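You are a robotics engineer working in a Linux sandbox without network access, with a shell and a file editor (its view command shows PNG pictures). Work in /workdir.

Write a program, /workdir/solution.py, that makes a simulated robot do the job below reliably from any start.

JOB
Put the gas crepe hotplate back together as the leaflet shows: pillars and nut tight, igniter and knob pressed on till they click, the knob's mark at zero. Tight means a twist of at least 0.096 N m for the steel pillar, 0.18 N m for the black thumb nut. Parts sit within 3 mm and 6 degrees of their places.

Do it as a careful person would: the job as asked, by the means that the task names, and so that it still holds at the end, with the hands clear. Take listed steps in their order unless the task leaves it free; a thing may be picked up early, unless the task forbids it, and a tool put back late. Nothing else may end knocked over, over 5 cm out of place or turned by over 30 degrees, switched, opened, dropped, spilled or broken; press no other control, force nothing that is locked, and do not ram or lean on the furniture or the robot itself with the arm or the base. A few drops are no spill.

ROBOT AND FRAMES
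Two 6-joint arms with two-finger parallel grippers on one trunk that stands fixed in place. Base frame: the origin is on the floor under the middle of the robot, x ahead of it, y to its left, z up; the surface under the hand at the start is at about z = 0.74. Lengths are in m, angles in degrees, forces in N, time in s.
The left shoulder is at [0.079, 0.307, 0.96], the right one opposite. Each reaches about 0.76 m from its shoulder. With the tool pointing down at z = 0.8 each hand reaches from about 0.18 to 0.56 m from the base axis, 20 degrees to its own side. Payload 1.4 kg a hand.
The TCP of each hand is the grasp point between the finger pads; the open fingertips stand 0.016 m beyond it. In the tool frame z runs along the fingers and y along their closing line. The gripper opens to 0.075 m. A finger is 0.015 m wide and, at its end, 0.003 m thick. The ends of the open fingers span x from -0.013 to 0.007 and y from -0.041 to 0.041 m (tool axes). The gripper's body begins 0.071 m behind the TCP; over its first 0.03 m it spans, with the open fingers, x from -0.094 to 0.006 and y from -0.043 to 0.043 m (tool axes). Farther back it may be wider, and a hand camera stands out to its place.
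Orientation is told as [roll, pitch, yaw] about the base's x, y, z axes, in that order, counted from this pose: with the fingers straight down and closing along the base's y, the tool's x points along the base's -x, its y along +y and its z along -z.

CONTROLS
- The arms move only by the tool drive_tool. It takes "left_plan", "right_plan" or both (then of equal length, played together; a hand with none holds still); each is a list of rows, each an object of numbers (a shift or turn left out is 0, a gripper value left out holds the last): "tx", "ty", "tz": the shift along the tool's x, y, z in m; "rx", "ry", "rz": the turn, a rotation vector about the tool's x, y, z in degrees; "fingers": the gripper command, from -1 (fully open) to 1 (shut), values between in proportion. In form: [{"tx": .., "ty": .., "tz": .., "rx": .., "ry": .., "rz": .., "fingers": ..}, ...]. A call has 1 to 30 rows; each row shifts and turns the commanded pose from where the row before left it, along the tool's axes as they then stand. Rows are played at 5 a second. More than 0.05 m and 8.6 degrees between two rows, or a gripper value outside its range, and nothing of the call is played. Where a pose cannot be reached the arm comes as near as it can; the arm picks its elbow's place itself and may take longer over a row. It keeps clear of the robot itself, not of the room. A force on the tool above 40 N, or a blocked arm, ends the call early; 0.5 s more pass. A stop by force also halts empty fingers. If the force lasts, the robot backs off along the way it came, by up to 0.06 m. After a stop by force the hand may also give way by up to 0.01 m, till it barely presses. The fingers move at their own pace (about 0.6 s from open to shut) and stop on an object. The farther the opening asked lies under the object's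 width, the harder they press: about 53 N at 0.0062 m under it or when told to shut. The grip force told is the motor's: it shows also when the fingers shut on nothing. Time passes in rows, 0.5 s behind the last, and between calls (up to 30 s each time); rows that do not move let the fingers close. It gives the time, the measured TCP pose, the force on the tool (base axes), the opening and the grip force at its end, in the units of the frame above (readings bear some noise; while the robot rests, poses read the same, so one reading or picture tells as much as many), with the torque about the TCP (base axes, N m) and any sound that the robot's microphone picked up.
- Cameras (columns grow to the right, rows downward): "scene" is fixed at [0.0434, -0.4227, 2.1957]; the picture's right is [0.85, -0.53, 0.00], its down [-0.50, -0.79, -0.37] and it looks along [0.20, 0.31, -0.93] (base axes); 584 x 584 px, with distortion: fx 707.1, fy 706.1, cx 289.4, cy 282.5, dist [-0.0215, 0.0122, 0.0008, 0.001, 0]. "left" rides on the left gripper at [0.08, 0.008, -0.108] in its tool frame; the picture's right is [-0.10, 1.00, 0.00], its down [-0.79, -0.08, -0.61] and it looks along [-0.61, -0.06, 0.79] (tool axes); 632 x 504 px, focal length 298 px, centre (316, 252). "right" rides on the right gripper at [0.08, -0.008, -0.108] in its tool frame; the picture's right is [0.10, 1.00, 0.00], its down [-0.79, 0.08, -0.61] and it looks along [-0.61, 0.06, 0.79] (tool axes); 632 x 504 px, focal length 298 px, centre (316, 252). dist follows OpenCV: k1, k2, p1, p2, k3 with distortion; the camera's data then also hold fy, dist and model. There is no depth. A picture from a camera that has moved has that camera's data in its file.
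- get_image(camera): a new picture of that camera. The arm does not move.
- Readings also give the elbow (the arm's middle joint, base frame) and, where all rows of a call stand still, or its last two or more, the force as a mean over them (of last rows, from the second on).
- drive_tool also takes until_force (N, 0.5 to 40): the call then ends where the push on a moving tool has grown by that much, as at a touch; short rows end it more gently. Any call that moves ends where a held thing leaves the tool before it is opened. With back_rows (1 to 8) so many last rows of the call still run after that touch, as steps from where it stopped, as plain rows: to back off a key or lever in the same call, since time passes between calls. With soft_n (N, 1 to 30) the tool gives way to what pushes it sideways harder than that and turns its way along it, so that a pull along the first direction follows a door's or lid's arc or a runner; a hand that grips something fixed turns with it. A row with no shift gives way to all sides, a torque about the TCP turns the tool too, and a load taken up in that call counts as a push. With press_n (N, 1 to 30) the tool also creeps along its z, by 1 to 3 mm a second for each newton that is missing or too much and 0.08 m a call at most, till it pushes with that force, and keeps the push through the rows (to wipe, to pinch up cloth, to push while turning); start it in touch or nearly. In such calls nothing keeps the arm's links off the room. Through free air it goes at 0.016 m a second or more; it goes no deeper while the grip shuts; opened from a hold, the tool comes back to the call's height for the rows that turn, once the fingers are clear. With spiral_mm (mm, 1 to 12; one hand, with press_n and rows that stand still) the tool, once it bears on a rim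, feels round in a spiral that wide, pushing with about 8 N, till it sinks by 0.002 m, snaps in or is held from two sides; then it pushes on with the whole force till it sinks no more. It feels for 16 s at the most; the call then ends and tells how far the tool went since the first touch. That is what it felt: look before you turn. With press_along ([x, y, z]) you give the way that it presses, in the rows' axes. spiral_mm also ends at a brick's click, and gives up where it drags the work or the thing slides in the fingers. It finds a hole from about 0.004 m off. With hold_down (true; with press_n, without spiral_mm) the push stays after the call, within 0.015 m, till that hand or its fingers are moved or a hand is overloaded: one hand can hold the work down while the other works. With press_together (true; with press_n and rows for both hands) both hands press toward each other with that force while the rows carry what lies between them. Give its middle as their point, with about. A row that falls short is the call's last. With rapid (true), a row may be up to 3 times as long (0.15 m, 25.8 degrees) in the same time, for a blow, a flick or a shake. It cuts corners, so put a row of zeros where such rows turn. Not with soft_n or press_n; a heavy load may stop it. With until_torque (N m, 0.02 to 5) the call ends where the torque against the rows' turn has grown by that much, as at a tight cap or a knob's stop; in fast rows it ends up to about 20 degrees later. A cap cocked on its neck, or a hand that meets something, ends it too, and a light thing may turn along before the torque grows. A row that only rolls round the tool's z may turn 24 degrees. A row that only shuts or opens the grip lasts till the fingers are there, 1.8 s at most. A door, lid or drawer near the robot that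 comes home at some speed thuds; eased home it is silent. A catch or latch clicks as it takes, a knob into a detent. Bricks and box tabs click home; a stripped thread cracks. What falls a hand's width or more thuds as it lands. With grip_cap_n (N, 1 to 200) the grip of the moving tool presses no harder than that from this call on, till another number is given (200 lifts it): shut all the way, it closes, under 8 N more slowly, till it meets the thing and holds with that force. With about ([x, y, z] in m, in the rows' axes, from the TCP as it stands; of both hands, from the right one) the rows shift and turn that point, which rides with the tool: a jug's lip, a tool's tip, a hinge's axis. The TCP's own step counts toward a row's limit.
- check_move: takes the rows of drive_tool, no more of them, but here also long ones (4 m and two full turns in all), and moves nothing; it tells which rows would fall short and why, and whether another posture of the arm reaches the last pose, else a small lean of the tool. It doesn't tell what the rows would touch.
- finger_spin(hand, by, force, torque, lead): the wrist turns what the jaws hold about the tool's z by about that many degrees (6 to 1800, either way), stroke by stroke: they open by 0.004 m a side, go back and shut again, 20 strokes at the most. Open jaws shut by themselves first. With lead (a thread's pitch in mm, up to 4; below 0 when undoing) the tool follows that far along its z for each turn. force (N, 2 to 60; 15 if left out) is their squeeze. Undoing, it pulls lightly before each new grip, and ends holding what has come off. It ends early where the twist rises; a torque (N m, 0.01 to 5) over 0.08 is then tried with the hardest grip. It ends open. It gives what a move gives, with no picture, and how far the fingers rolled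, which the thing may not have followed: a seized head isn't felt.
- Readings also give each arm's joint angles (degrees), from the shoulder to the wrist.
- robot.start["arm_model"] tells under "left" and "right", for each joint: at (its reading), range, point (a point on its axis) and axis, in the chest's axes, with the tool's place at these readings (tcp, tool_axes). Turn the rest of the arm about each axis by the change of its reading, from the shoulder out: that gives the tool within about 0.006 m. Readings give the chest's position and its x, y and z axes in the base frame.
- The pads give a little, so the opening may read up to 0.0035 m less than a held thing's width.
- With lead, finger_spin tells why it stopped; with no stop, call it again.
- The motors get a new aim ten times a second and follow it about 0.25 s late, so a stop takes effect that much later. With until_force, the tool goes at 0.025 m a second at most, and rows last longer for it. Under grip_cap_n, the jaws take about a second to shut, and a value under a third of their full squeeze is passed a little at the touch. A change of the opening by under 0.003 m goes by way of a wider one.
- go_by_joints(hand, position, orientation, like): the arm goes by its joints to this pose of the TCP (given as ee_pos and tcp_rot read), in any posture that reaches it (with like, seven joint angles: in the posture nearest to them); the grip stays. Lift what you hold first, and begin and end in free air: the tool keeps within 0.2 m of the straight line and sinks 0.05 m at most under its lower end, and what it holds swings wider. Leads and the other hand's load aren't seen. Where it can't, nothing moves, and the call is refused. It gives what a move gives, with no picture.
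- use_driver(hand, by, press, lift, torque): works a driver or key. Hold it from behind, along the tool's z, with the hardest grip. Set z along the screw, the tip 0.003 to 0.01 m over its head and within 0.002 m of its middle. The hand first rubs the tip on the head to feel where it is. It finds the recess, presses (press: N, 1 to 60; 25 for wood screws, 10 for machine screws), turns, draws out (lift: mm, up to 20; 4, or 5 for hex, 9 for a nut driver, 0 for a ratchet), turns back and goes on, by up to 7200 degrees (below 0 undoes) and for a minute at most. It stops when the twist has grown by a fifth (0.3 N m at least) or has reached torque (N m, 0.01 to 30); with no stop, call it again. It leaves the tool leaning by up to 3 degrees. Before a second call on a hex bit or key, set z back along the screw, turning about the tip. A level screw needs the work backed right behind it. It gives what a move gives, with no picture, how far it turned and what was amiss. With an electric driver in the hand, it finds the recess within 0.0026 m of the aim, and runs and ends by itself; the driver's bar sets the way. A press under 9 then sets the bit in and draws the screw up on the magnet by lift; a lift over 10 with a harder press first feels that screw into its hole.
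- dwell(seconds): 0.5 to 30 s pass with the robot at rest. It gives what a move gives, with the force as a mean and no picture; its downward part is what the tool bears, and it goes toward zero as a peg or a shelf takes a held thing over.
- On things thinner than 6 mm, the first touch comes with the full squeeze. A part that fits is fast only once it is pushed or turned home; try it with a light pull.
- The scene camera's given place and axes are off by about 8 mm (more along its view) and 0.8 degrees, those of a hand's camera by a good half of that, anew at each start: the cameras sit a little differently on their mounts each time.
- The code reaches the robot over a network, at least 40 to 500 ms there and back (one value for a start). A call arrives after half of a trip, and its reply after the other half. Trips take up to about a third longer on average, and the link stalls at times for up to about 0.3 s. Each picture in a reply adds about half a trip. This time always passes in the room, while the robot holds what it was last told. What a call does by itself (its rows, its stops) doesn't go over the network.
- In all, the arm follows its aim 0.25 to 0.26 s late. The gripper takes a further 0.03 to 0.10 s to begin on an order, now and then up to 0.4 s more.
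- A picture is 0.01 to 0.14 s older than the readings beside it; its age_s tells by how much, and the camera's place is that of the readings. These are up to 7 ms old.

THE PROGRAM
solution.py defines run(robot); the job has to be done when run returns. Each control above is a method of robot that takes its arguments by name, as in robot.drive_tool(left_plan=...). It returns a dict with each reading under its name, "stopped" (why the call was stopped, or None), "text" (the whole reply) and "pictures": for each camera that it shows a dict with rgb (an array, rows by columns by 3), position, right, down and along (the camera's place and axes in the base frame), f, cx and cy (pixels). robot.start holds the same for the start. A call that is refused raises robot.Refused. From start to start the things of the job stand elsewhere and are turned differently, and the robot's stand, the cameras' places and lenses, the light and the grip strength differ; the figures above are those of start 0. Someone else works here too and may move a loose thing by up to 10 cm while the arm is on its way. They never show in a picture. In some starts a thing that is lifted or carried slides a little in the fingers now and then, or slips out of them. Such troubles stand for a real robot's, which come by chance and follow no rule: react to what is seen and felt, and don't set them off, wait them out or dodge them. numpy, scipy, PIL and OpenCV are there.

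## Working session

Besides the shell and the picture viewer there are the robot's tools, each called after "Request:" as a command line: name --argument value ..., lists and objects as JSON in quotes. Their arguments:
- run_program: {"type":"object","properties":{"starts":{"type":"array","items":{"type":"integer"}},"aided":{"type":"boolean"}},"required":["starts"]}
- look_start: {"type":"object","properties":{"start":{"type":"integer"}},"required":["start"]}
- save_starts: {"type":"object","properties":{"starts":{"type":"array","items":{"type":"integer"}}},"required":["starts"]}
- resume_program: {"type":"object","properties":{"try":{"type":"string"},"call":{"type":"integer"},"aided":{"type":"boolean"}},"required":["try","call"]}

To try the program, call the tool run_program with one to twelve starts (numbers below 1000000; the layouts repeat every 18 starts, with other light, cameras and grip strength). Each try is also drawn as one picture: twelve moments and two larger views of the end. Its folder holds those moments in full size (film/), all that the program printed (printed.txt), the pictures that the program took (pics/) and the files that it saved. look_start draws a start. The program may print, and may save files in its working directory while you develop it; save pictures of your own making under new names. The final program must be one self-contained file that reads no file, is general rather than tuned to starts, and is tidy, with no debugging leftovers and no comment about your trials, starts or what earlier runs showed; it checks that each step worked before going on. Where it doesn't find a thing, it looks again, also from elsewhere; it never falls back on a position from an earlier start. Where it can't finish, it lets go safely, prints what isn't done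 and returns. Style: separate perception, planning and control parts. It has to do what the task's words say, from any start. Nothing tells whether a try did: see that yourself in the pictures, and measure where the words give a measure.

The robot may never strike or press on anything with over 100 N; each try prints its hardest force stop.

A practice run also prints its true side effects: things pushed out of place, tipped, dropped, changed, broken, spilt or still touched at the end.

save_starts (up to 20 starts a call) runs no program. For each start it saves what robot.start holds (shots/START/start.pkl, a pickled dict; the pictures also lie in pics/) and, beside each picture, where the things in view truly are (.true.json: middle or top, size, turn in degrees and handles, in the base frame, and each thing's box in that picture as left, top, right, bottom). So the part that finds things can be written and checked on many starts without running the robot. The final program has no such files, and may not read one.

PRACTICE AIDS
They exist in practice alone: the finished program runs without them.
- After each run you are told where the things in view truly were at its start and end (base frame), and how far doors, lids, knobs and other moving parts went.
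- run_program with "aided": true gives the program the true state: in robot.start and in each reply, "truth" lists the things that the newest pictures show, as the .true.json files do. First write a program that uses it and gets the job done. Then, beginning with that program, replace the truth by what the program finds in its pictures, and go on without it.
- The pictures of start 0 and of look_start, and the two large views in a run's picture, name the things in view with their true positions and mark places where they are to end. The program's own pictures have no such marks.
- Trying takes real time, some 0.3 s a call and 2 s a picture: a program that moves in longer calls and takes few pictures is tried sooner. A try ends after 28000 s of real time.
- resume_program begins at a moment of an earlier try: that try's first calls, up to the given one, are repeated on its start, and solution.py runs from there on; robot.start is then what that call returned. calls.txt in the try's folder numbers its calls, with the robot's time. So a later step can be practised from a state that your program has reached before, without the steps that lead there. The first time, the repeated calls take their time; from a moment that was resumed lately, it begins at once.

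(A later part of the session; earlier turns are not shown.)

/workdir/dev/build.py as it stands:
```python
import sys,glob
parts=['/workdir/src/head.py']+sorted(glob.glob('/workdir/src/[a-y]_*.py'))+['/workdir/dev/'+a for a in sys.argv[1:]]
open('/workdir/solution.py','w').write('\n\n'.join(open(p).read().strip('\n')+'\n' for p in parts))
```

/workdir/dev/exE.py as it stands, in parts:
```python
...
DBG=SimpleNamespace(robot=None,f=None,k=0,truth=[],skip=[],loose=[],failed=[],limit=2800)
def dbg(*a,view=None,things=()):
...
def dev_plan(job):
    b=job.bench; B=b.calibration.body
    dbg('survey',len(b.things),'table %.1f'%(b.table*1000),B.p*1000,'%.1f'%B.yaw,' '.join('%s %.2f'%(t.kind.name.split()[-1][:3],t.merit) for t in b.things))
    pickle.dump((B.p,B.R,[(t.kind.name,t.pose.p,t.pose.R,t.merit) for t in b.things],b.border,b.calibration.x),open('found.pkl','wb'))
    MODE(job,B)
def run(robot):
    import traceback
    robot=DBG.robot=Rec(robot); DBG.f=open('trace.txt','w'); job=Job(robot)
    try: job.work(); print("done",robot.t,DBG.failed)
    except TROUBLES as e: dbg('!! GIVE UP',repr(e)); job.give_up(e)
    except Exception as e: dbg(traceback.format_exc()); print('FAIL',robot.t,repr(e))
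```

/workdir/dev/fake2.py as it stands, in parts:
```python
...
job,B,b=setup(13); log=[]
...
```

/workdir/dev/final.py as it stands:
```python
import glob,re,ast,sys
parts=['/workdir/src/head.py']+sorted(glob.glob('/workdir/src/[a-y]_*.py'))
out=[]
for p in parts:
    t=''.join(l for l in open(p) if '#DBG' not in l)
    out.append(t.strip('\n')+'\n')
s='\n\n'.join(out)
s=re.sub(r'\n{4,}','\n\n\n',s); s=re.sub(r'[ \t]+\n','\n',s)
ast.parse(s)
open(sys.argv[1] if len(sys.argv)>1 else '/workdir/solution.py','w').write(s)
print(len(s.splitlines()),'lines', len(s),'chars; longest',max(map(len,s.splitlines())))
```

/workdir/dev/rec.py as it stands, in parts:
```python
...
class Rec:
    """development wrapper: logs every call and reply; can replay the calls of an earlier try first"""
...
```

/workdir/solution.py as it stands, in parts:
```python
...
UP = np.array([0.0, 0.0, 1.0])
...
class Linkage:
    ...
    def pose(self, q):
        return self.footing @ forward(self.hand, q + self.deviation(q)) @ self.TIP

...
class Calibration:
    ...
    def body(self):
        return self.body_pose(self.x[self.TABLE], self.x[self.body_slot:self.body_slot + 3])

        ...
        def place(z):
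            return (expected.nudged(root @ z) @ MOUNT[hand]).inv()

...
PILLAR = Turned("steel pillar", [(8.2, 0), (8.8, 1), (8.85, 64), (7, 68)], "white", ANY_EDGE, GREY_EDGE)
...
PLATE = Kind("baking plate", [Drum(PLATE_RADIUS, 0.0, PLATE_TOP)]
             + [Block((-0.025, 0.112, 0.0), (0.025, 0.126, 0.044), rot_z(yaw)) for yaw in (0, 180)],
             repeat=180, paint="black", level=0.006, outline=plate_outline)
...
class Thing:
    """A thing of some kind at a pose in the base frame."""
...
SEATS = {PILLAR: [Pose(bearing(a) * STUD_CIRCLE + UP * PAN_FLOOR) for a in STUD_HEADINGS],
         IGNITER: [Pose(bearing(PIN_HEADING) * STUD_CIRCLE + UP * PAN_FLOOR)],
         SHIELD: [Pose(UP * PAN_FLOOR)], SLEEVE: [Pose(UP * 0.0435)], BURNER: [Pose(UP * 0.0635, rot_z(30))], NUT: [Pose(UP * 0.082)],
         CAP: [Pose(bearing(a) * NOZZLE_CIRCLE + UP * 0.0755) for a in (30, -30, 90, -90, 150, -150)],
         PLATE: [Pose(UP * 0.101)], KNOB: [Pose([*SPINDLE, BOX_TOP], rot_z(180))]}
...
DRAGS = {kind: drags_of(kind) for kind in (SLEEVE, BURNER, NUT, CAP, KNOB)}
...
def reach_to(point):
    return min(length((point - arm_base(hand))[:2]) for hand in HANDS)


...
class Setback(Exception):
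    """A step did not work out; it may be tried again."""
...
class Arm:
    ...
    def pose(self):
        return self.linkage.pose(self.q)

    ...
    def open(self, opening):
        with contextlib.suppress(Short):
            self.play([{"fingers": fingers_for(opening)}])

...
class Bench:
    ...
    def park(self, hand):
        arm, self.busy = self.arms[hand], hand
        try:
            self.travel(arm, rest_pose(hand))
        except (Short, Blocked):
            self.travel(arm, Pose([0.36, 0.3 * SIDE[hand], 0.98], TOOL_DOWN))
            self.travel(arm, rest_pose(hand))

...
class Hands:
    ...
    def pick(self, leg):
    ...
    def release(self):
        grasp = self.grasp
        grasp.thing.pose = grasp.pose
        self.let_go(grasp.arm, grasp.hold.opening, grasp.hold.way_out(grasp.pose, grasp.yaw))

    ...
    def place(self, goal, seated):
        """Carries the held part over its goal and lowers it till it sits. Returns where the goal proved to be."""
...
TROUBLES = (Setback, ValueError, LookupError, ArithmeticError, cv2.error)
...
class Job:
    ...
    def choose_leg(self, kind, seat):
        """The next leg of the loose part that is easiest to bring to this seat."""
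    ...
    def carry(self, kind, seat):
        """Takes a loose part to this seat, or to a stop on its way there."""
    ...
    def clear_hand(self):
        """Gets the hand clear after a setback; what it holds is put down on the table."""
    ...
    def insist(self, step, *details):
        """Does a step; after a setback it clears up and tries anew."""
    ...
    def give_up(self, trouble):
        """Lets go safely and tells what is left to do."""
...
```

```bash
cd /workdir; cat src/q_hand.py
```

```text
# ======================================================================================
# Control: picking up, fitting, pressing and tightening
# ======================================================================================

HOVER = 0.05
WEIGHTS = {PLATE: 7.0, BURNER: 4.0}
SLACK = {PLATE: 2.5, BURNER: 1.5, SHIELD: 0.7}

# For each threaded kind: the least turn (degrees) that it needs, and the twist (N m) that it is given.
THREADS = {PILLAR: (1000, 0.108), NUT: (2000, 0.2)}
THREAD_GRIP, TOUCH, DABS = 42, 2.0, 12

# How a part may shift in the fingers: as they close, when a tall one rides up in them, when it slides, and when it lies still.
CLOSING, RIDING, SLIDING, RESTING = np.array([(1.0, 0.7, 0.5, 1, 2, 1), (1.2, 0.7, 3.5, 1, 1.5, 1), (2.5, 0.7, 6, 1.5, 5, 1.5),
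                                              (0.25, 0.25, 0.3, 0.5, 1.0, 0.5)])
CAMERA_PLAY = (0.55, 0.55, 0.55, 0.16, 0.16, 0.16)

# How far the plate moves toward the hand that holds it as it is laid down, and again as it is let go.
PLATE_CREEP = 0.0006


class Astray(Setback):
    """A thing is not where it was thought to be."""

    def __init__(self, thing):
        super().__init__(f"a {thing.kind.name} is not where it was")
        self.thing = thing


class Grasp:
    """A part in a hand."""

    def __init__(self, arm, leg, track):
        self.arm, self.thing, self.hold, self.yaw, self.track = arm, leg.thing, leg.hold, leg.yaw, track
        seen, meant = arm.pose.inv() @ track.pose, self.hold.at(Pose(), self.yaw)
        self.in_tool = seen.shifted([0.0, -(seen @ meant).p[1], 0.0])
        self.origin, self.sighted, self.pressed, self.slant = self.thing.pose, False, False, 0.0

    @property
    def pose(self):
        return self.arm.pose @ self.in_tool

    @property
    def firm(self):
        return -0.0042 < self.arm.opening - self.hold.width < 0.003

    def tool_for(self, pose):
        return leaned_out(self.arm.hand, pose, self.slant) @ self.in_tool.inv()

    def spare_elbow(self, pose):
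        """Lets the part lean a little if the arm would else be all but stretched when it has this pose."""
        for self.slant in np.linspace(0.0, min(3.5, 0.07 / self.thing.kind.radius), 8):
            if self.arm.linkage.joints(self.tool_for(pose))[2] > LEAST_BEND - 3:
                break

    def height_over(self, goal):
        return self.pose.p[2] - goal.p[2]

    def bear(self, force):
        """From the next move on, the arm carries the part's weight less this force."""
        self.arm.load = (UP * (WEIGHTS.get(self.thing.kind, 0.0) - force), self.in_tool.p)

    def creep(self, goal, heights, **options):
        """Moves the part through these heights over the goal. Returns the height at which it ends."""
        self.arm.creep(*[self.tool_for(goal.raised(height)) for height in heights], **options)
        return self.height_over(goal)

    def press(self, goal, height, force):
        """Bears down on the part where it is. Returns the height at which it ends."""
        self.bear(force)
        self.pressed = True
        try:
            return self.creep(goal, [height] * 4)
        finally:
            self.bear(0.0)

    def refit(self, view, others, spread=RESTING):
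        """Measures how the part lies in the fingers; a spread's axes are across, along the closing line, and up.

        Tells whether the part was well seen."""
        tool, kind = view.camera @ view.mount.inv(), self.thing.kind
        across = unit(np.cross(tool.R[:, 1], UP))
        pivot = Pose(tool.apply([-0.003, 0.0, 0.01]), np.c_[across, tool.R[:, 1], np.cross(across, tool.R[:, 1])])
        before, play = self.track.at(tool @ self.in_tool), [1, 1, 1, 2, 1, 3] if kind in SLACK else 1
        still = before.loosened(spread * play * (2 if kind is SHIELD and spread is CLOSING else 1), pivot).fitted(view, others)
        slide = RIDING if spread is CLOSING and kind in (PILLAR, IGNITER) else SLIDING
        moved = before.loosened(slide * play, pivot).fitted(view, others, (7, 5, 3, 2), 500) if still.share < 0.7 else still
        apart, rise = moved.pixels_from(still, view), (pivot.inv() @ moved.pose).minus(pivot.inv() @ before.pose)[2]
        slid = moved.share > max(still.share + 0.18, 0.45) and moved.agree > still.agree + 4 and apart > 1.5 and (rise < 5 or self.pressed)
        after = moved if slid else still
        dbg("in hand", "%.2f|%.2f/%d" % (still.share, moved.share, moved.count), (pivot.inv() @ after.pose).minus(pivot.inv() @ before.pose), "SLID" * int(slid), "apart %.1f rise %.1f" % (apart, rise), view=view, things=[after])  #DBG
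        if after.share > 0.35:
            self.track, self.in_tool = after, tool.inv() @ after.pose
        self.thing.pose = tool @ self.in_tool
        return after.share > 0.35 or (max(still.share, moved.share) > 0.22 and apart < 2.0)


class Hands:
    """The skills by which parts are moved and fastened."""

    def __init__(self, bench):
        self.bench, self.grasp, self.focus = bench, None, None

    def watch(self, arm, thing, track=None):
        """Fits a thing in a new picture, going on from its track unless it has been moved. Returns the new track."""
        bench, view = self.bench, arm.picture()
        if thing.seat is not None and bench.sight(arm, view):
            dbg("sight True", (arm.drift @ thing.pose).minus(thing.pose))  #DBG
            return Track(thing.kind, thing.pose).loosened(CAMERA_PLAY)
        others, sag = bench.surroundings(thing, view), np.interp(reach_to(thing.pose.p), (0.5, 0.7), (1.5, 3.5))
        sway, spin = (1.5, 10) if thing.pose.tilt > 2 else (0.6, 4)
        spread = (6, 6, sag, sway, sway, spin) if thing.seat is None else (2, 2, 1, 0.5, 0.5, 2)
        after = track and track.loosened(CAMERA_PLAY, arm.pose).fitted(view, others)
        if not after or after.share < 0.55:
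            anew = Track(thing.kind, thing.pose).loosened(spread).fitted(view, others, (9, 5, 3, 2), 500)
            after = anew if not after or (anew.share > after.share + 0.2 and anew.agree > after.agree + 4) else after
        dbg("watch", "%.2f/%d" % (after.share, after.count), after.pose.minus(thing.pose), tru(self.bench, after), view=view, things=[after])  #DBG
        if after.share < (0.33 if thing.seat is None else 0.2):
            raise Astray(thing)
        thing.pose = levelled(after.pose)
        return after.at(thing.pose)

    def reach_round(self, hand, thing, hold, yaw):
        """Brings the open fingers round a thing, once two pictures agree on where it is. Returns the arm and the thing's track."""
        bench, arm, way = self.bench, self.bench.take_arm(hand), hold.way_out(thing.pose, yaw)
        self.focus, planned = (hand, hold.at(thing.pose, yaw)), thing.middle

        def above(height):
            tool = hold.at(thing.pose, yaw)
            return within_reach(arm.linkage, tool.shifted(way * height), tool if height < 0.035 else None)

        opening = max(hold.opening, 0.03 * hold.drags)
        arm.settle(*bench.path(arm, above(HOVER + 0.025), opening), opening=opening, tries=1)
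        track = self.watch(arm, thing)
        for _ in range(3):
            if length((thing.middle - planned)[:2]) > 0.012:
                raise Setback(f"a {thing.kind.name} has been moved")
            before = thing.middle
            arm.settle(above(HOVER - 0.01), tries=2, within=2.0)
            track = self.watch(arm, thing, track)
            if length(thing.middle - before) < 0.004:
                break
        else:
            raise Astray(thing)
        if hold.drags:
            arm.grip(10)
        arm.settle(*[above(height) for height in np.linspace(HOVER - 0.018, 0.0, 5)], tries=3, shake=0.8, within=1.2)
        if arm.pose.p[2] < above(0.0).p[2] - 0.003:
            arm.settle(above(0.0), tries=3, shake=0.8, within=2.0)
        dbg("down", arm.pose.minus(above(0.0)), "q", arm.q)  #DBG
        if length(arm.pose.p - above(0.0).p) > 0.005:
            raise Setback(f"the fingers do not get round a {thing.kind.name}")
        return arm, track

    def centre(self, arm, leg, track):
        """A last look from between the open fingers, and a last small move if it calls for one."""
        thing, view = leg.thing, arm.picture()
        after = track.loosened(CAMERA_PLAY, arm.pose).fitted(view, self.bench.surroundings(thing, view))
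        dbg("centre", "%.2f/%d" % (after.share, after.count), after.pose.minus(thing.pose), view=view, things=[after])  #DBG
        if after.share < 0.45:
            return track
        thing.pose = levelled(after.pose)
        if length(after.middle - track.middle) > 0.002:
            arm.settle(leg.hold.at(thing.pose, leg.yaw), tries=1, shake=0.6)
        return after.at(thing.pose)

    def take_hold(self, leg):
        arm, track = self.reach_round(leg.hand, leg.thing, leg.hold, leg.yaw)
        grasp = self.grasp = Grasp(arm, leg, self.centre(arm, leg, track) if leg.thing.seat is None else track)
        arm.grip(leg.hold.force)
        dbg("grip", "%.1f" % (arm.opening * 1000), arm.reply[arm.hand + "_gripper_force"])  #DBG
        if not grasp.firm:
            raise Astray(leg.thing)
        return grasp, arm

    def pick(self, leg):
        thing, (grasp, arm) = leg.thing, self.take_hold(leg)
        view = arm.picture()
        grasp.refit(view, self.bench.surroundings(thing, view), CLOSING)
        thing.seat, start = None, arm.pose
        if thing.kind in WEIGHTS:
            for share in (0.5, 1.0):
                grasp.bear(WEIGHTS[thing.kind] * (1 - share))
                arm.move(*[start.raised(0.007 * share)] * 2, shift=0.003, turn=0.7)
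        arm.move(*column(arm.linkage, start, start.p[2] + 0.03, 0.008), shift=0.01)
        dbg("lifted", arm.pose.minus(start.raised(0.03)), arm.reply[arm.hand + "_wrist_force"])  #DBG

    def let_go(self, arm, opening, way=UP):
        """Opens the fingers and draws them off the part."""
        arm.relax()
        arm.open(opening)
        self.grasp, start = None, arm.pose
        arm.creep(*[within_reach(arm.linkage, start.shifted(way * height), start if height < 0.04 else None)
                    for height in np.linspace(0.006, HOVER + 0.005, 9)], rest=1)

    def release(self):
        grasp = self.grasp
        grasp.thing.pose = grasp.pose
        self.let_go(grasp.arm, grasp.hold.opening, grasp.hold.way_out(grasp.pose, grasp.yaw))

    def drag(self, leg):
        """Draws a far part nearer under the flat of the fingers."""
        thing, shift = leg.thing, leg.goal.p - leg.thing.pose.p
        arm, _ = self.reach_round(leg.hand, thing, leg.hold, leg.yaw)
        start = leg.hold.at(thing.pose, leg.yaw).raised(-0.002)
        arm.load = (-UP * (3.0 + 1.5 * WEIGHTS.get(thing.kind, 0.0)), [-0.003, 0.0, 0.016])
        arm.creep(*[start] * 4)
        dbg("drag from", arm.pose.minus(start), arm.reply[arm.hand + "_wrist_force"])  #DBG
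        dbg("pic", view=arm.picture(), things=[thing])  #DBG
        arm.creep(*[start.shifted(shift * share) for share in np.linspace(0, 1, 24)], shake=0.4)
        dbg("drag to", arm.pose.minus(start), shift * 1000, arm.reply[arm.hand + "_wrist_force"])  #DBG
        thing.pose = thing.pose.shifted((arm.pose.p - start.p) * [1, 1, 0])
        dbg("pic", view=arm.picture(), things=[thing])  #DBG
        arm.load, end = None, start.shifted(shift)
        arm.creep(*[end.raised(height) for height in np.linspace(0.0, HOVER, 9)])

    def slide_body(self, leg):
        """Pulls the body by its post, ever harder, till it has come the way."""
        shift = leg.goal.p - leg.thing.pose.p
        _, arm = self.take_hold(leg)
        start, come = arm.pose, 0.0
        for force in np.arange(3.0, 24.0, 1.5):
            arm.load = (unit(shift) * force, [-0.003, 0.0, 0.008])
            arm.creep(*[start.shifted(shift * share) for share in np.linspace(come, min(come + 0.4, 1.0), 6)], shake=0.4)
            come = (arm.pose.p - start.p) @ shift / (shift @ shift)
            dbg("slide", force, "%.2f" % come, arm.pose.minus(start), arm.reply[arm.hand + "_wrist_force"])  #DBG
            if come > 0.93:
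                break
        arm.relax()
        shift = (arm.pose.p - start.p) * [1, 1, 0]
        self.bench.calibration.put_body(self.bench.calibration.body.shifted(shift), 3, 3)
        self.let_go(arm, leg.hold.opening + 0.01)

    def turn_burner(self, leg):
        """Turns the burner on its post by one of its nozzles."""
        _, arm = self.take_hold(leg)
        start, end = arm.pose, leg.goal @ leg.thing.pose.inv() @ arm.pose
        arm.settle(*[start.blend(end, share) for share in np.linspace(0.2, 1, 5)], shake=0.6, within=1.5)
        dbg("turned burner", arm.pose.minus(end), end.minus(start))  #DBG
        burner = self.bench.seated(BURNER)
        burner.pose = leg.goal @ leg.thing.pose.inv() @ burner.pose
        self.let_go(arm, leg.hold.opening)

    def aim_at(self, goal, seated):
        """Looks where the seat truly is and how the part lies in the fingers. Returns the goal, and whether the part was well seen."""
        grasp, bench = self.grasp, self.bench
        if not grasp.firm:
            raise Astray(grasp.thing)
        view, grasp.thing.pose = grasp.arm.picture(), grasp.pose
        matched = seated and bench.sight(grasp.arm, view, grasp.thing, SLACK.get(grasp.thing.kind, 0.0))
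        grasp.sighted, grasp.thing.pose = grasp.sighted or matched, grasp.pose
        seen = grasp.refit(view, bench.surroundings(grasp.thing, view))
        if seated: dbg("sight", matched, "drift", (grasp.arm.drift @ goal).minus(goal), "part", grasp.pose.minus(goal), tru(bench, Thing(grasp.thing.kind, grasp.pose)))  #DBG
        grasp.spare_elbow(goal.raised(FITS[grasp.thing.kind][0]))
        if grasp.slant: dbg("slant", grasp.slant)  #DBG
        if seated and grasp.thing.kind is CAP:
            if not bench.seated(BURNER): return goal, seen  #DBG
            grasp.thing.blot_out(view)
            nozzle = min(self.see_burner(view, 2.0).apply(NOZZLES), key=lambda point: length(point - goal.p))
            goal = Pose([*nozzle[:2], goal.p[2]], goal.R)
        return goal, seen

    def see_burner(self, view, turn):
        """The seated burner's pose in a view; it has likely turned by no more than about so many degrees."""
        burner = self.bench.seated(BURNER)
        for spin in (turn, 15.0):
            seen = Track(BURNER, burner.pose).loosened((0.8, 0.8, 0.4, 0.3, 0.3, spin)).fitted(
                view, self.bench.neighbours(burner), (5, 3, 2), 200 * (spin > 2))
            dbg("burner", "%.2f/%d" % (seen.share, seen.count), seen.pose.minus(burner.pose), "yaw %.1f" % wrap(seen.pose.yaw - self.bench.calibration.body.yaw), tru(self.bench, seen), view=view, things=[seen])  #DBG
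            if seen.share > 0.3:
                burner.pose = Pose(burner.pose.p, rot_z(seen.pose.yaw))
                return seen.pose
        return burner.pose

    def lower(self, goal):
        """Lowers the part in stages over the goal, as far as it follows. Returns its height over the goal."""
        grasp, level = self.grasp, self.grasp.height_over(goal)
        while level > -0.004:
            aimed = level - 0.009
            level = grasp.creep(goal, np.linspace(level, aimed, 6)[1:])
            dbg("lower %.1f" % (aimed * 1000), grasp.pose.minus(goal), grasp.arm.sounds)  #DBG
            if level > aimed + 0.004:
                halted, level = level, grasp.press(goal, level, TOUCH)
                dbg("bear", grasp.pose.minus(goal), grasp.arm.sounds)  #DBG
                if level > halted - 0.0015:
                    break
        return level

    def feel_on(self, goal):
        """Lowers the part onto its peg; where it lands on top, it is dabbed about till it sinks. Tells whether it did."""
        grasp, (peg, enough) = self.grasp, FITS[self.grasp.thing.kind]
        hunt = Hunt(grasp.track.at(grasp.pose).foot_covariance + np.eye(2) * (1.0 if grasp.sighted else 2.0) ** 2)
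        level, aim, lag = self.lower(goal), np.zeros(3), np.zeros(3)
        for _ in range(DABS):
            landed = (grasp.pose.p - goal.p) * [1, 1, 0]
            if not enough <= level < peg + 0.007 or length(landed - aim) > 0.009:
                break
            lag += 0.5 * (landed - aim - lag)
            aim = hunt.next_after(landed) - lag
            trial = goal.shifted(aim)
            grasp.creep(trial, level + np.array([4, 6, 5, 5, 4, 3, 2, 1, 0, -1]) / 1000, shake=0.7)
            dbg("dab", aim[:2] * 1000, (aim + lag)[:2] * 1000, grasp.pose.minus(goal)[:3])  #DBG
            if grasp.press(trial, level, TOUCH) < level - 0.0015:
                level = self.lower(trial)
            dbg("  pressed", grasp.pose.minus(goal), grasp.arm.sounds)  #DBG
        return level < enough

    def lift_off(self, goal, height):
        """Raises the part from where it rests to this height over the goal. Tells whether it came, or is fast on its peg."""
        grasp = self.grasp
        for pull in (0.0, 2.0, 5.0):
            grasp.bear(-pull)
            level = grasp.height_over(goal)
            level = grasp.creep(goal, [*np.arange(level, height, 0.004), max(level, height)], rest=1)
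            grasp.bear(0.0)
            if level > height - 0.006:
                return True
        dbg("!! stuck")  #DBG
        return False

    def see_from(self, lookout, spread):
        """Measures the held part against the body in a picture from the other hand. Tells whether both were well seen."""
        grasp, view = self.grasp, lookout.picture()
        if not grasp.firm:
            raise Astray(grasp.thing)
        grasp.thing.pose = grasp.pose
        matched = self.bench.sight(lookout, view, grasp.thing)
        seen = grasp.track.at(grasp.pose).loosened(spread).fitted(view, self.bench.guards, (7, 5, 3, 2), 400)
        dbg("lookout", matched, "%.2f/%d" % (seen.share, seen.count), seen.pose.minus(grasp.pose), "off", seen.pose.minus(self.bench.calibration.body @ SEATS[PLATE][0])[:5], tru(self.bench, seen), view=view, things=[seen])  #DBG
        if not matched or seen.share < 0.42 or seen.agree < 25:
            return False
        grasp.track, grasp.in_tool = seen, grasp.arm.pose.inv() @ seen.pose
        return True

    def guide_down(self, goal):
        """The plate hides the body from the hand that holds it, so the other hand watches it go down. Tells whether that could be done."""
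        grasp, arm = self.grasp, self.grasp.arm
        with self.bench.lookout() as lookout:
            if not lookout or not self.see_from(lookout, (5, 5, 4, 1.2, 1.2, 2)):
                return False
            creep = unit((arm.pose.p - grasp.pose.p) * [1, 1, 0]) * PLATE_CREEP
            aim = goal.shifted(-2 * creep)
            for attempt in range(4):
                grasp.bear(0.0)
                for height, tries in ((0.014, 2), (0.007, 2), (0.003, 1)):
                    arm.settle(grasp.tool_for(aim.raised(height)), within=0.8, shake=0.8, tries=tries, shift=0.004)
                    self.see_from(lookout, (1.2, 1.2, 1.2, 0.6, 0.6, 0.7))
                grasp.creep(aim, [0.003, 0.002, 0.001, 0.0, 0.0])
                arm.relax()
                self.see_from(lookout, (1.5, 1.5, 3.0, 1.0, 1.0, 0.7))
                off = grasp.pose.shifted(creep).minus(goal)
                dbg("laid", off)  #DBG
                if length(off[:2]) < 1.5 + 0.2 * attempt and off[2] < 3 and abs(off[5]) < 3:
                    break
                aim = aim.shifted(np.clip(off[:3], -2, 2) * [-0.0006, -0.0006, 0.0])
        return True

    def place(self, goal, seated):
        """Carries the held part over its goal and lowers it till it sits. Returns where the goal proved to be."""
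        grasp, kind = self.grasp, self.grasp.thing.kind
        arm, peg = grasp.arm, FITS[kind][0] if seated else 0.0
        grasp.spare_elbow(goal.raised(peg))
        self.focus, focus = None, (arm.hand, grasp.tool_for(goal))
        try:
            arm.settle(*self.bench.path(arm, grasp.tool_for(goal.raised(peg + 0.026)), grasp=grasp), tries=1, shift=0.03)
        finally:
            self.focus = focus if grasp.firm else None
        (goal, seen_high), arm.sounds = self.aim_at(goal, seated), ""
        if seated and kind is PLATE and self.guide_down(goal):
            return goal
        for _ in range(2):
            arm.settle(within_reach(arm.linkage, grasp.tool_for(goal.raised(peg + 0.008))), tries=2, within=1.5)
            goal, seen_low = self.aim_at(goal, seated)
            if seated and not (seen_high or seen_low or grasp.thing.setbacks):
                raise Setback(f"a {kind.name} is not seen in the fingers")
            if seated and not grasp.sighted and not self.bench.body_checked and kind not in (PLATE, KNOB):
                raise Setback("the hotplate's body is not seen where it was")
            arm.settle(grasp.tool_for(goal.raised(peg + 0.004)), within=0.9, shake=0.9)
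            dbg("over", grasp.pose.minus(goal), "q", arm.q)  #DBG
            if not seated:
                self.lower(goal)
            elif length((grasp.pose.p - goal.p)[:2]) > 0.006:
                break
            if not seated or self.feel_on(goal) or not self.lift_off(goal, peg + 0.01):
                return goal
        raise Setback(f"a {kind.name} does not go on")

    def click(self, goal):
        """Presses the held part home, ever harder, till it is heard to click."""
        grasp, arm = self.grasp, self.grasp.arm

        def clicked():
            return "snap" in arm.sounds or "click" in arm.sounds

        for force in (4, 6, 9, 12, 15, 19):
            if not clicked():
                grasp.press(goal, -0.002, force)
                dbg("press", force, grasp.pose.minus(goal), arm.sounds)  #DBG
        if not clicked() and self.lift_off(goal, FITS[grasp.thing.kind][0] + 0.01):
            raise Setback(f"a {grasp.thing.kind.name} does not click home")

    def reach_for_stroke(self, thing, backward=False):
        """Brings the open fingers round a threaded part. Returns the arm, its hold, and the turn and the tool's poses of one stroke."""
        space = self.bench.space.without(thing)
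        thing.pose = self.bench.calibration.body @ thing.seat.raised(0.0012)
        plans = {hand: plan_stroke(linkage, thing.kind, thing.pose, space) for hand, linkage in self.bench.linkages.items()}
        hand = max(HANDS, key=lambda hand: plans[hand][0] if plans[hand] else -math.inf)
        if not plans[hand]:
            raise Setback(f"a {thing.kind.name} cannot be turned")
        _, hold, first, last = plans[hand]
        dbg("strokes", hand, first, last, angle_between(hold.tool.R[:, 2], -UP))  #DBG
        yaws = np.linspace(first, last, 2 + int((first - last) / 8.2))[::-1 if backward else 1]
        arm, _ = self.reach_round(hand, thing, hold, yaws[0])
        return arm, hold, first - last, [hold.at(thing.pose, yaw) for yaw in yaws]

    def slacken(self, thing):
        """Undoes a tight part by a short stroke."""
        arm, hold, _, stroke = self.reach_for_stroke(thing, backward=True)
        arm.grip(200)
        arm.move(*stroke[1:7])
        self.let_go(arm, hold.opening)

    def screw(self, thing):
        """Screws a part down stroke by stroke, till it resists the full twist at once.

        Stops that come too early are the joints' own friction; then it takes more twist to stop a stroke."""
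        needed, twist = THREADS[thing.kind]
        arm, hold, swing, stroke = self.reach_for_stroke(thing)

        def grip_force():
            return THREAD_GRIP + 6 * max(0.0, 1 + (thing.screwed - needed) / 200)

        arm.grip(grip_force())
        resisted, doubts, limit = 0, 0, thing.screwed + 1.6 * needed
        while thing.screwed < limit and resisted < 8:
            if abs(arm.opening - hold.width) > 0.008:
                raise Astray(thing)
            stopped = arm.turn(*stroke[1:], torque=twist * 2 ** min(doubts // 2, 3))
            reached = int(np.argmin([length(vec_of(pose.R.T @ arm.pose.R)) for pose in stroke]))
            turned = reached * swing / (len(stroke) - 1)
            thing.screwed += turned
            doubts += stopped and thing.screwed < needed
            resisted = resisted * (turned < 20) + 1 if stopped else 0
            dbg("stroke", "%.0f" % thing.screwed, stopped, doubts, "%.2f" % arm.twist(thing.pose.p), arm.pose.minus(stroke[reached]), "%.1f" % (arm.opening * 1000), arm.reply[arm.hand + "_gripper_force"], arm.sounds, tru(self.bench, thing)[-4:])  #DBG
            tight = thing.screwed > needed and resisted >= (4 if doubts > 1 else 2)
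            if tight or (doubts > 1 and thing.screwed > 1.3 * needed):
                break
            arm.regrip(*stroke[reached::-1], opening=hold.opening, force=grip_force())
        self.let_go(arm, hold.opening)
        if thing.screwed >= limit:
            raise Setback(f"a {thing.kind.name} does not get tight")

    def check(self, thing):
        """Where a part that was put on its seat is, seen from the hand that left it or else from elsewhere."""
        bench, arm, poses, best = self.bench, self.bench.arm, [], (thing, 0.0)
        spread = (2, 2, 2, 1.5, 1.5, 4) if thing.kind is PLATE else (0.7, 0.7, 2.0, 0.5, 0.5, 8)
        for attempt in range(3):
            if attempt or thing.kind is PLATE:
                target = bench.calibration.body.apply([-0.09, 0.0, 0.07]) if thing.kind is PLATE else thing.middle
                view = bench.look_at(arm.hand, target, 0.22, poses, floor=0.15)
            else:
                view = arm.picture()
            if view:
                matched = bench.sight(arm, view)
                seen = Track(thing.kind, thing.pose).loosened(spread).fitted(view, bench.surroundings(thing, view), (7, 5, 3, 2), 400)
                dbg("check", matched, "%.2f/%d" % (seen.share, seen.count), seen.pose.minus(thing.pose), tru(bench, seen), view=view, things=[seen])  #DBG
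                best = max(best, (seen, seen.share * (1.0 if matched else 0.7)), key=lambda fit: fit[1])
            if best[1] > 0.45:
                break
        if best[1] < 0.3:
            dbg("!! not seen")  #DBG
            thing.seat, thing.fast, thing.screwed = None, False, 0.0
            raise Astray(thing)
        return best[0].pose
```

```bash
cd /workdir/dev; cat > modeH.py <<'EOF'
def MODE(job,B): pass
def run(robot):
    import traceback
    robot=DBG.robot=Rec(robot); DBG.f=open('trace.txt','w'); job=Job(robot); b=job.bench; DBG.limit=900
    try:
        job.insist(b.survey); dev_plan(job)
        job.insist(job.shift_body)
        b.guards=[Thing(PILLAR,b.calibration.body@s) for s in SEATS[PILLAR]]
        far=sorted([t for t in b.things if t.kind in DRAGS and reach_to(t.pose.p)>0.70],key=lambda t:-reach_to(t.pose.p))
        dbg('far',repr([(t.kind.name,round(reach_to(t.pose.p),3)) for t in far]))
        for t in far[:1]:
            kind=t.kind
            others=[o for o in b.things if o.kind is kind and o is not t]
            for o in others: o.setbacks=9
            def step():
                for _ in range(5):
                    leg=job.choose_leg(kind,SEATS[kind][0])
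                    if leg.hold.drags: job.carry(kind,SEATS[kind][0]); continue
                    dbg('== pick',leg.hand,leg.cost,leg.thing.pose.p*1000)
                    job.part=leg.thing; job.hands.pick(leg); job.clear_hand(); return
                raise Setback('no pick')
            job.insist(step)
        if job.body_slid:
            leg=job.choose_leg(PLATE,SEATS[PLATE][0]); dbg('== plate',leg.hand,leg.cost,leg.final)
            o=leg.thing.pose; job.hands.pick(leg); job.hands.place(o,False); job.hands.release()
        b.park(b.busy); print('done',robot.t)
    except TROUBLES as e: dbg('!! GIVE UP',repr(e)); job.give_up(e)
    except Exception as e: dbg(traceback.format_exc()); print('FAIL',robot.t,repr(e))
EOF
python3 final.py /tmp/final_new.py; python3 build.py rec.py exE.py modeH.py; python3 -c "import ast;ast.parse(open('/workdir/solution.py').read())"; python3 names.py | grep undefined; cat fake2.py | head -40
```

```text
3159 lines 158426 chars; longest 150
from fake import *
import fake
job,B,b=setup(13); log=[]
def q(*a,**k):
    if a[0] in('==','strokes','== turn burner','!!','!! stuck','drag to','== FLIP') : print(R.n,'%.0f'%R.t,*[np.round(x,1) if isinstance(x,np.ndarray) else x for x in a])
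common.dbg=q
for kind,seats in SEATS.items():
    if kind is NUT: break
    for t,s in zip([t for t in B.things if t.kind is kind],seats): t.pose=b@s; t.seat=s
cnt=[0]
def fitted(self,*a,**k):
    p=self.pose
    if self.kind is BURNER and cnt[0]<1: cnt[0]+=1; p=p@Pose(R=rot_z(9))
    t=self.at(p); t.agree,t.count=80,90; return t
Track.fitted=fitted; Calibration.sight_body=lambda *a,**k:True
Bench.find_anew=lambda s,t:t
Grasp.firm=property(lambda s:True)
Hands.lower=lambda s,g:0.0
old=Arm.turn
def turn(s,*p,torque):
    if B.seated(NUT).screwed>2100: return True
    return old(s,*p,torque=torque)
Arm.turn=turn
R.held=.027; job.mount(NUT,SEATS[NUT][0]); print('nut done',B.seated(NUT).fast)
R.held=.025; job.mount(CAP,SEATS[CAP][0])
def press(s,g,h,f): s.arm.sounds+='click'; return 0
Grasp.press=press
R.held=.035; job.mount(KNOB,SEATS[KNOB][0])
```

Request:
run_program --starts '[1003,1021,1039,1004,1011,1010]' --aided false

```text
start 1003: the program ran to its end; ended at 580 s after 247 calls; force stops 0; side effects: none; picture: runs/030_start1003/film.png
truly, at the start (base frame, m): hotplate body middle [0.532, -0.088, 0.787], turned -89.0 degrees; blue drip shield middle [0.61, -0.331, 0.749], turned -86.0 degrees; copper sleeve middle [0.466, -0.254, 0.75], turned 33.0 degrees; star burner middle [0.68, -0.549, 0.751], turned -112.0 degrees; brass flame cap middle [0.327, -0.043, 0.748], turned 86.0 degrees; brass flame cap middle [0.341, -0.309, 0.748], turned -78.0 degrees; brass flame cap middle [0.419, -0.321, 0.748], turned -76.0 degrees; brass flame cap middle [0.417, -0.498, 0.748], turned 127.0 degrees; brass flame cap middle [0.494, -0.351, 0.748], turned -91.0 degrees; brass flame cap middle [0.311, -0.116, 0.748], turned -147.0 degrees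; baking plate middle [0.581, 0.198, 0.762], turned -95.0 degrees; steel pillar middle [0.429, 0.381, 0.774], turned -40.0 degrees; steel pillar middle [0.356, 0.247, 0.786], turned -94.0 degrees; steel pillar middle [0.4, 0.205, 0.774], turned -165.0 degrees; white igniter middle [0.41, 0.127, 0.769], turned 167.0 degrees; black thumb nut middle [0.78, -0.16, 0.748], turned -25.0 degrees
truly, at the end (base frame, m): hotplate body middle [0.512, -0.062, 0.787], turned -82.0 degrees; blue drip shield middle [0.61, -0.331, 0.749], turned -86.0 degrees; copper sleeve middle [0.466, -0.254, 0.75], turned 33.0 degrees; star burner middle [0.68, -0.549, 0.751], turned -112.0 degrees; brass flame cap middle [0.327, -0.043, 0.748], turned 86.0 degrees; brass flame cap middle [0.341, -0.309, 0.748], turned -78.0 degrees; brass flame cap middle [0.419, -0.321, 0.748], turned -76.0 degrees; brass flame cap middle [0.417, -0.498, 0.748], turned 127.0 degrees; brass flame cap middle [0.494, -0.351, 0.748], turned -91.0 degrees; brass flame cap middle [0.311, -0.116, 0.748], turned -147.0 degrees; baking plate middle [0.581, 0.199, 0.762], turned -94.0 degrees; steel pillar middle [0.356, 0.247, 0.786], turned -94.0 degrees; black thumb nut middle [0.494, -0.454, 0.748], turned -25.0 degrees; peg board middle [0.367, 0.254, 0.75], turned -94.0 degrees
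done 579.7

start 1021: the program ran to its end; ended at 340 s after 169 calls; force stops 0; side effects: none; picture: runs/030_start1021/film.png
truly, at the start (base frame, m): hotplate body middle [0.532, -0.088, 0.787], turned -89.0 degrees; blue drip shield middle [0.61, -0.331, 0.749], turned -86.0 degrees; copper sleeve middle [0.466, -0.254, 0.75], turned 33.0 degrees; star burner middle [0.68, -0.549, 0.751], turned -112.0 degrees; brass flame cap middle [0.327, -0.043, 0.748], turned 86.0 degrees; brass flame cap middle [0.341, -0.309, 0.748], turned -78.0 degrees; brass flame cap middle [0.419, -0.321, 0.748], turned -76.0 degrees; brass flame cap middle [0.417, -0.498, 0.748], turned 127.0 degrees; brass flame cap middle [0.494, -0.351, 0.748], turned -91.0 degrees; brass flame cap middle [0.311, -0.116, 0.748], turned -147.0 degrees; baking plate middle [0.581, 0.198, 0.762], turned -95.0 degrees; steel pillar middle [0.429, 0.381, 0.774], turned -40.0 degrees; steel pillar middle [0.356, 0.247, 0.786], turned -94.0 degrees; steel pillar middle [0.4, 0.205, 0.774], turned -165.0 degrees; white igniter middle [0.41, 0.127, 0.769], turned 167.0 degrees; black thumb nut middle [0.78, -0.16, 0.748], turned -25.0 degrees
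truly, at the end (base frame, m): hotplate body middle [0.514, -0.063, 0.787], turned -81.0 degrees; blue drip shield middle [0.61, -0.331, 0.749], turned -86.0 degrees; copper sleeve middle [0.466, -0.254, 0.75], turned 33.0 degrees; brass flame cap middle [0.341, -0.309, 0.748], turned -78.0 degrees; brass flame cap middle [0.419, -0.321, 0.748], turned -76.0 degrees; brass flame cap middle [0.417, -0.498, 0.748], turned 127.0 degrees; brass flame cap middle [0.494, -0.351, 0.748], turned -91.0 degrees; brass flame cap middle [0.311, -0.116, 0.748], turned -147.0 degrees; baking plate middle [0.584, 0.198, 0.762], turned -94.0 degrees; steel pillar middle [0.429, 0.381, 0.774], turned -40.0 degrees; steel pillar middle [0.356, 0.247, 0.786], turned -94.0 degrees; steel pillar middle [0.4, 0.205, 0.774], turned -165.0 degrees; white igniter middle [0.41, 0.127, 0.769], turned 167.0 degrees; black thumb nut middle [0.494, -0.456, 0.748], turned -25.0 degrees; gas knob middle [0.362, 0.102, 0.751], turned -95.0 degrees; peg board middle [0.367, 0.254, 0.75], turned -94.0 degrees
done 339.5

start 1039: the program ran to its end; ended at 490 s after 235 calls; force stops 0; side effects: none; picture: runs/030_start1039/film.png
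truly, at the start (base frame, m): hotplate body middle [0.532, -0.088, 0.787], turned -89.0 degrees; blue drip shield middle [0.61, -0.331, 0.749], turned -86.0 degrees; copper sleeve middle [0.466, -0.254, 0.75], turned 33.0 degrees; star burner middle [0.68, -0.549, 0.751], turned -112.0 degrees; brass flame cap middle [0.327, -0.043, 0.748], turned 86.0 degrees; brass flame cap middle [0.341, -0.309, 0.748], turned -78.0 degrees; brass flame cap middle [0.419, -0.321, 0.748], turned -76.0 degrees; brass flame cap middle [0.417, -0.498, 0.748], turned 127.0 degrees; brass flame cap middle [0.494, -0.351, 0.748], turned -91.0 degrees; brass flame cap middle [0.311, -0.116, 0.748], turned -147.0 degrees; baking plate middle [0.581, 0.198, 0.762], turned -95.0 degrees; steel pillar middle [0.429, 0.381, 0.774], turned -40.0 degrees; steel pillar middle [0.356, 0.247, 0.786], turned -94.0 degrees; steel pillar middle [0.4, 0.205, 0.774], turned -165.0 degrees; white igniter middle [0.41, 0.127, 0.769], turned 167.0 degrees; black thumb nut middle [0.78, -0.16, 0.748], turned -25.0 degrees
truly, at the end (base frame, m): hotplate body middle [0.514, -0.064, 0.787], turned -83.0 degrees; blue drip shield middle [0.61, -0.331, 0.749], turned -86.0 degrees; copper sleeve middle [0.466, -0.254, 0.75], turned 33.0 degrees; star burner middle [0.68, -0.549, 0.751], turned -112.0 degrees; brass flame cap middle [0.327, -0.043, 0.748], turned 86.0 degrees; brass flame cap middle [0.341, -0.309, 0.748], turned -78.0 degrees; brass flame cap middle [0.419, -0.321, 0.748], turned -76.0 degrees; brass flame cap middle [0.417, -0.498, 0.748], turned 127.0 degrees; brass flame cap middle [0.494, -0.351, 0.748], turned -91.0 degrees; brass flame cap middle [0.311, -0.116, 0.748], turned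 -147.0 degrees; baking plate middle [0.58, 0.198, 0.762], turned -94.0 degrees; steel pillar middle [0.429, 0.381, 0.774], turned -40.0 degrees; steel pillar middle [0.356, 0.247, 0.786], turned -94.0 degrees; steel pillar middle [0.4, 0.205, 0.774], turned -165.0 degrees; white igniter middle [0.41, 0.127, 0.769], turned 167.0 degrees; black thumb nut middle [0.491, -0.452, 0.748], turned -65.0 degrees
done 490.0

start 1004: the program ran to its end; ended at 158 s after 78 calls; force stops 0; side effects: none; picture: runs/030_start1004/film.png
truly, at the start (base frame, m): hotplate body middle [0.471, 0.081, 0.787], turned -92.0 degrees; blue drip shield middle [0.729, -0.153, 0.749], turned -2.0 degrees; copper sleeve middle [0.624, -0.315, 0.75], turned 87.0 degrees; star burner middle [0.428, -0.391, 0.751], turned -100.0 degrees; brass flame cap middle [0.309, -0.143, 0.748], turned 49.0 degrees; brass flame cap middle [0.543, -0.098, 0.748], turned -96.0 degrees; brass flame cap middle [0.382, -0.146, 0.748], turned -17.0 degrees; brass flame cap middle [0.694, 0.017, 0.748], turned 16.0 degrees; brass flame cap middle [0.459, -0.074, 0.748], turned 61.0 degrees; brass flame cap middle [0.354, -0.229, 0.748], turned -23.0 degrees; baking plate middle [0.536, 0.351, 0.762], turned -88.0 degrees; steel pillar middle [0.361, 0.564, 0.774], turned 6.0 degrees; steel pillar middle [0.265, 0.54, 0.774], turned -2.0 degrees; steel pillar middle [0.286, 0.392, 0.749], turned -87.0 degrees; white igniter middle [0.363, 0.347, 0.781], turned 174.0 degrees; black thumb nut middle [0.518, -0.205, 0.748], turned 53.0 degrees
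truly, at the end (base frame, m): hotplate body middle [0.471, 0.081, 0.787], turned -92.0 degrees; blue drip shield middle [0.729, -0.153, 0.749], turned -2.0 degrees; copper sleeve middle [0.624, -0.315, 0.75], turned 87.0 degrees; star burner middle [0.428, -0.391, 0.751], turned -100.0 degrees; brass flame cap middle [0.309, -0.143, 0.748], turned 49.0 degrees; brass flame cap middle [0.543, -0.098, 0.748], turned -96.0 degrees; brass flame cap middle [0.382, -0.146, 0.748], turned -17.0 degrees; brass flame cap middle [0.694, 0.017, 0.748], turned 16.0 degrees; brass flame cap middle [0.459, -0.074, 0.748], turned 61.0 degrees; brass flame cap middle [0.354, -0.229, 0.748], turned -23.0 degrees; baking plate middle [0.536, 0.351, 0.762], turned -88.0 degrees; steel pillar middle [0.361, 0.564, 0.774], turned 6.0 degrees; steel pillar middle [0.265, 0.54, 0.774], turned -2.0 degrees; steel pillar middle [0.286, 0.392, 0.749], turned -87.0 degrees; white igniter middle [0.363, 0.347, 0.781], turned 174.0 degrees; black thumb nut middle [0.518, -0.205, 0.748], turned 53.0 degrees
done 158.2

start 1011: the program ran to its end; ended at 546 s after 298 calls; force stops 0; side effects: none; picture: runs/030_start1011/film.png
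truly, at the start (base frame, m): hotplate body middle [0.525, 0.025, 0.787], turned -90.0 degrees; blue drip shield middle [0.602, -0.2, 0.749], turned 12.0 degrees; copper sleeve middle [0.751, -0.057, 0.75], turned 139.0 degrees; star burner middle [0.407, -0.415, 0.751], turned -24.0 degrees; brass flame cap middle [0.373, -0.128, 0.748], turned -80.0 degrees; brass flame cap middle [0.428, -0.174, 0.748], turned -16.0 degrees; brass flame cap middle [0.331, -0.079, 0.748], turned 110.0 degrees; brass flame cap middle [0.326, 0.013, 0.748], turned -114.0 degrees; brass flame cap middle [0.37, -0.272, 0.748], turned 145.0 degrees; brass flame cap middle [0.533, -0.368, 0.748], turned -129.0 degrees; baking plate middle [0.58, 0.352, 0.762], turned -95.0 degrees; steel pillar middle [0.361, 0.482, 0.774], turned 173.0 degrees; steel pillar middle [0.416, 0.388, 0.774], turned -92.0 degrees; steel pillar middle [0.31, 0.365, 0.774], turned -78.0 degrees; white igniter middle [0.314, 0.269, 0.748], turned -86.0 degrees; black thumb nut middle [0.74, -0.237, 0.748], turned 23.0 degrees
truly, at the end (base frame, m): hotplate body middle [0.525, 0.025, 0.787], turned -90.0 degrees; blue drip shield middle [0.602, -0.2, 0.749], turned 12.0 degrees; copper sleeve middle [0.734, -0.062, 0.752], turned 101.0 degrees; star burner middle [0.407, -0.415, 0.751], turned -24.0 degrees; brass flame cap middle [0.373, -0.128, 0.748], turned -80.0 degrees; brass flame cap middle [0.428, -0.174, 0.748], turned -16.0 degrees; brass flame cap middle [0.331, -0.079, 0.748], turned 110.0 degrees; brass flame cap middle [0.326, 0.013, 0.748], turned -114.0 degrees; brass flame cap middle [0.37, -0.272, 0.748], turned 145.0 degrees; brass flame cap middle [0.533, -0.368, 0.748], turned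 -129.0 degrees; baking plate middle [0.58, 0.352, 0.762], turned -95.0 degrees; steel pillar middle [0.361, 0.482, 0.774], turned 173.0 degrees; steel pillar middle [0.31, 0.365, 0.774], turned -78.0 degrees; white igniter middle [0.314, 0.269, 0.748], turned -86.0 degrees; black thumb nut middle [0.74, -0.237, 0.748], turned 23.0 degrees; gas knob middle [0.315, 0.164, 0.751], turned 39.0 degrees
Not finished, because no copper sleeve is within reach. Still to be fitted: 3 x steel pillar, 1 x white igniter, 1 x blue drip shield, 1 x copper sleeve, 1 x star burner, 1 x black thumb nut, 6 x brass flame cap, 1 x baking plate, 1 x gas knob.

start 1010: the program ran to its end; ended at 432 s after 223 calls; force stops 0; side effects: none; picture: runs/030_start1010/film.png
truly, at the start (base frame, m): hotplate body middle [0.642, 0.011, 0.787], turned -89.0 degrees; blue drip shield middle [0.706, -0.22, 0.749], turned -78.0 degrees; copper sleeve middle [0.49, -0.307, 0.75], turned -92.0 degrees; star burner middle [0.547, -0.491, 0.751], turned 41.0 degrees; brass flame cap middle [0.496, -0.186, 0.748], turned 69.0 degrees; brass flame cap middle [0.576, -0.229, 0.748], turned 73.0 degrees; brass flame cap middle [0.429, -0.293, 0.748], turned 174.0 degrees; brass flame cap middle [0.438, -0.039, 0.748], turned 155.0 degrees; brass flame cap middle [0.498, -0.245, 0.748], turned 137.0 degrees; brass flame cap middle [0.556, -0.281, 0.748], turned -26.0 degrees; baking plate middle [0.658, 0.275, 0.762], turned -90.0 degrees; steel pillar middle [0.596, 0.432, 0.774], turned -141.0 degrees; steel pillar middle [0.493, 0.357, 0.774], turned -35.0 degrees; steel pillar middle [0.481, 0.289, 0.786], turned 167.0 degrees; white igniter middle [0.486, 0.245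, 0.781], turned 82.0 degrees; black thumb nut middle [0.713, -0.386, 0.748], turned 109.0 degrees
truly, at the end (base frame, m): hotplate body middle [0.614, -0.009, 0.787], turned -98.0 degrees; blue drip shield middle [0.706, -0.22, 0.749], turned -78.0 degrees; copper sleeve middle [0.49, -0.307, 0.75], turned -92.0 degrees; star burner middle [0.547, -0.491, 0.751], turned 41.0 degrees; brass flame cap middle [0.496, -0.186, 0.748], turned 69.0 degrees; brass flame cap middle [0.576, -0.229, 0.748], turned 73.0 degrees; brass flame cap middle [0.429, -0.293, 0.748], turned 174.0 degrees; brass flame cap middle [0.438, -0.039, 0.748], turned 155.0 degrees; brass flame cap middle [0.498, -0.245, 0.748], turned 137.0 degrees; brass flame cap middle [0.556, -0.281, 0.748], turned -26.0 degrees; baking plate middle [0.658, 0.275, 0.762], turned -90.0 degrees; steel pillar middle [0.596, 0.432, 0.774], turned -141.0 degrees; black thumb nut middle [0.713, -0.386, 0.748], turned 109.0 degrees; gas knob middle [0.453, 0.167, 0.751], turned 1.0 degrees; peg board middle [0.457, 0.314, 0.75], turned -88.0 degrees
Not finished, because the fingers do not get round a baking plate. Still to be fitted: 3 x steel pillar, 1 x white igniter, 1 x blue drip shield, 1 x copper sleeve, 1 x star burner, 1 x black thumb nut, 6 x brass flame cap, 1 x baking plate, 1 x gas knob.
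```

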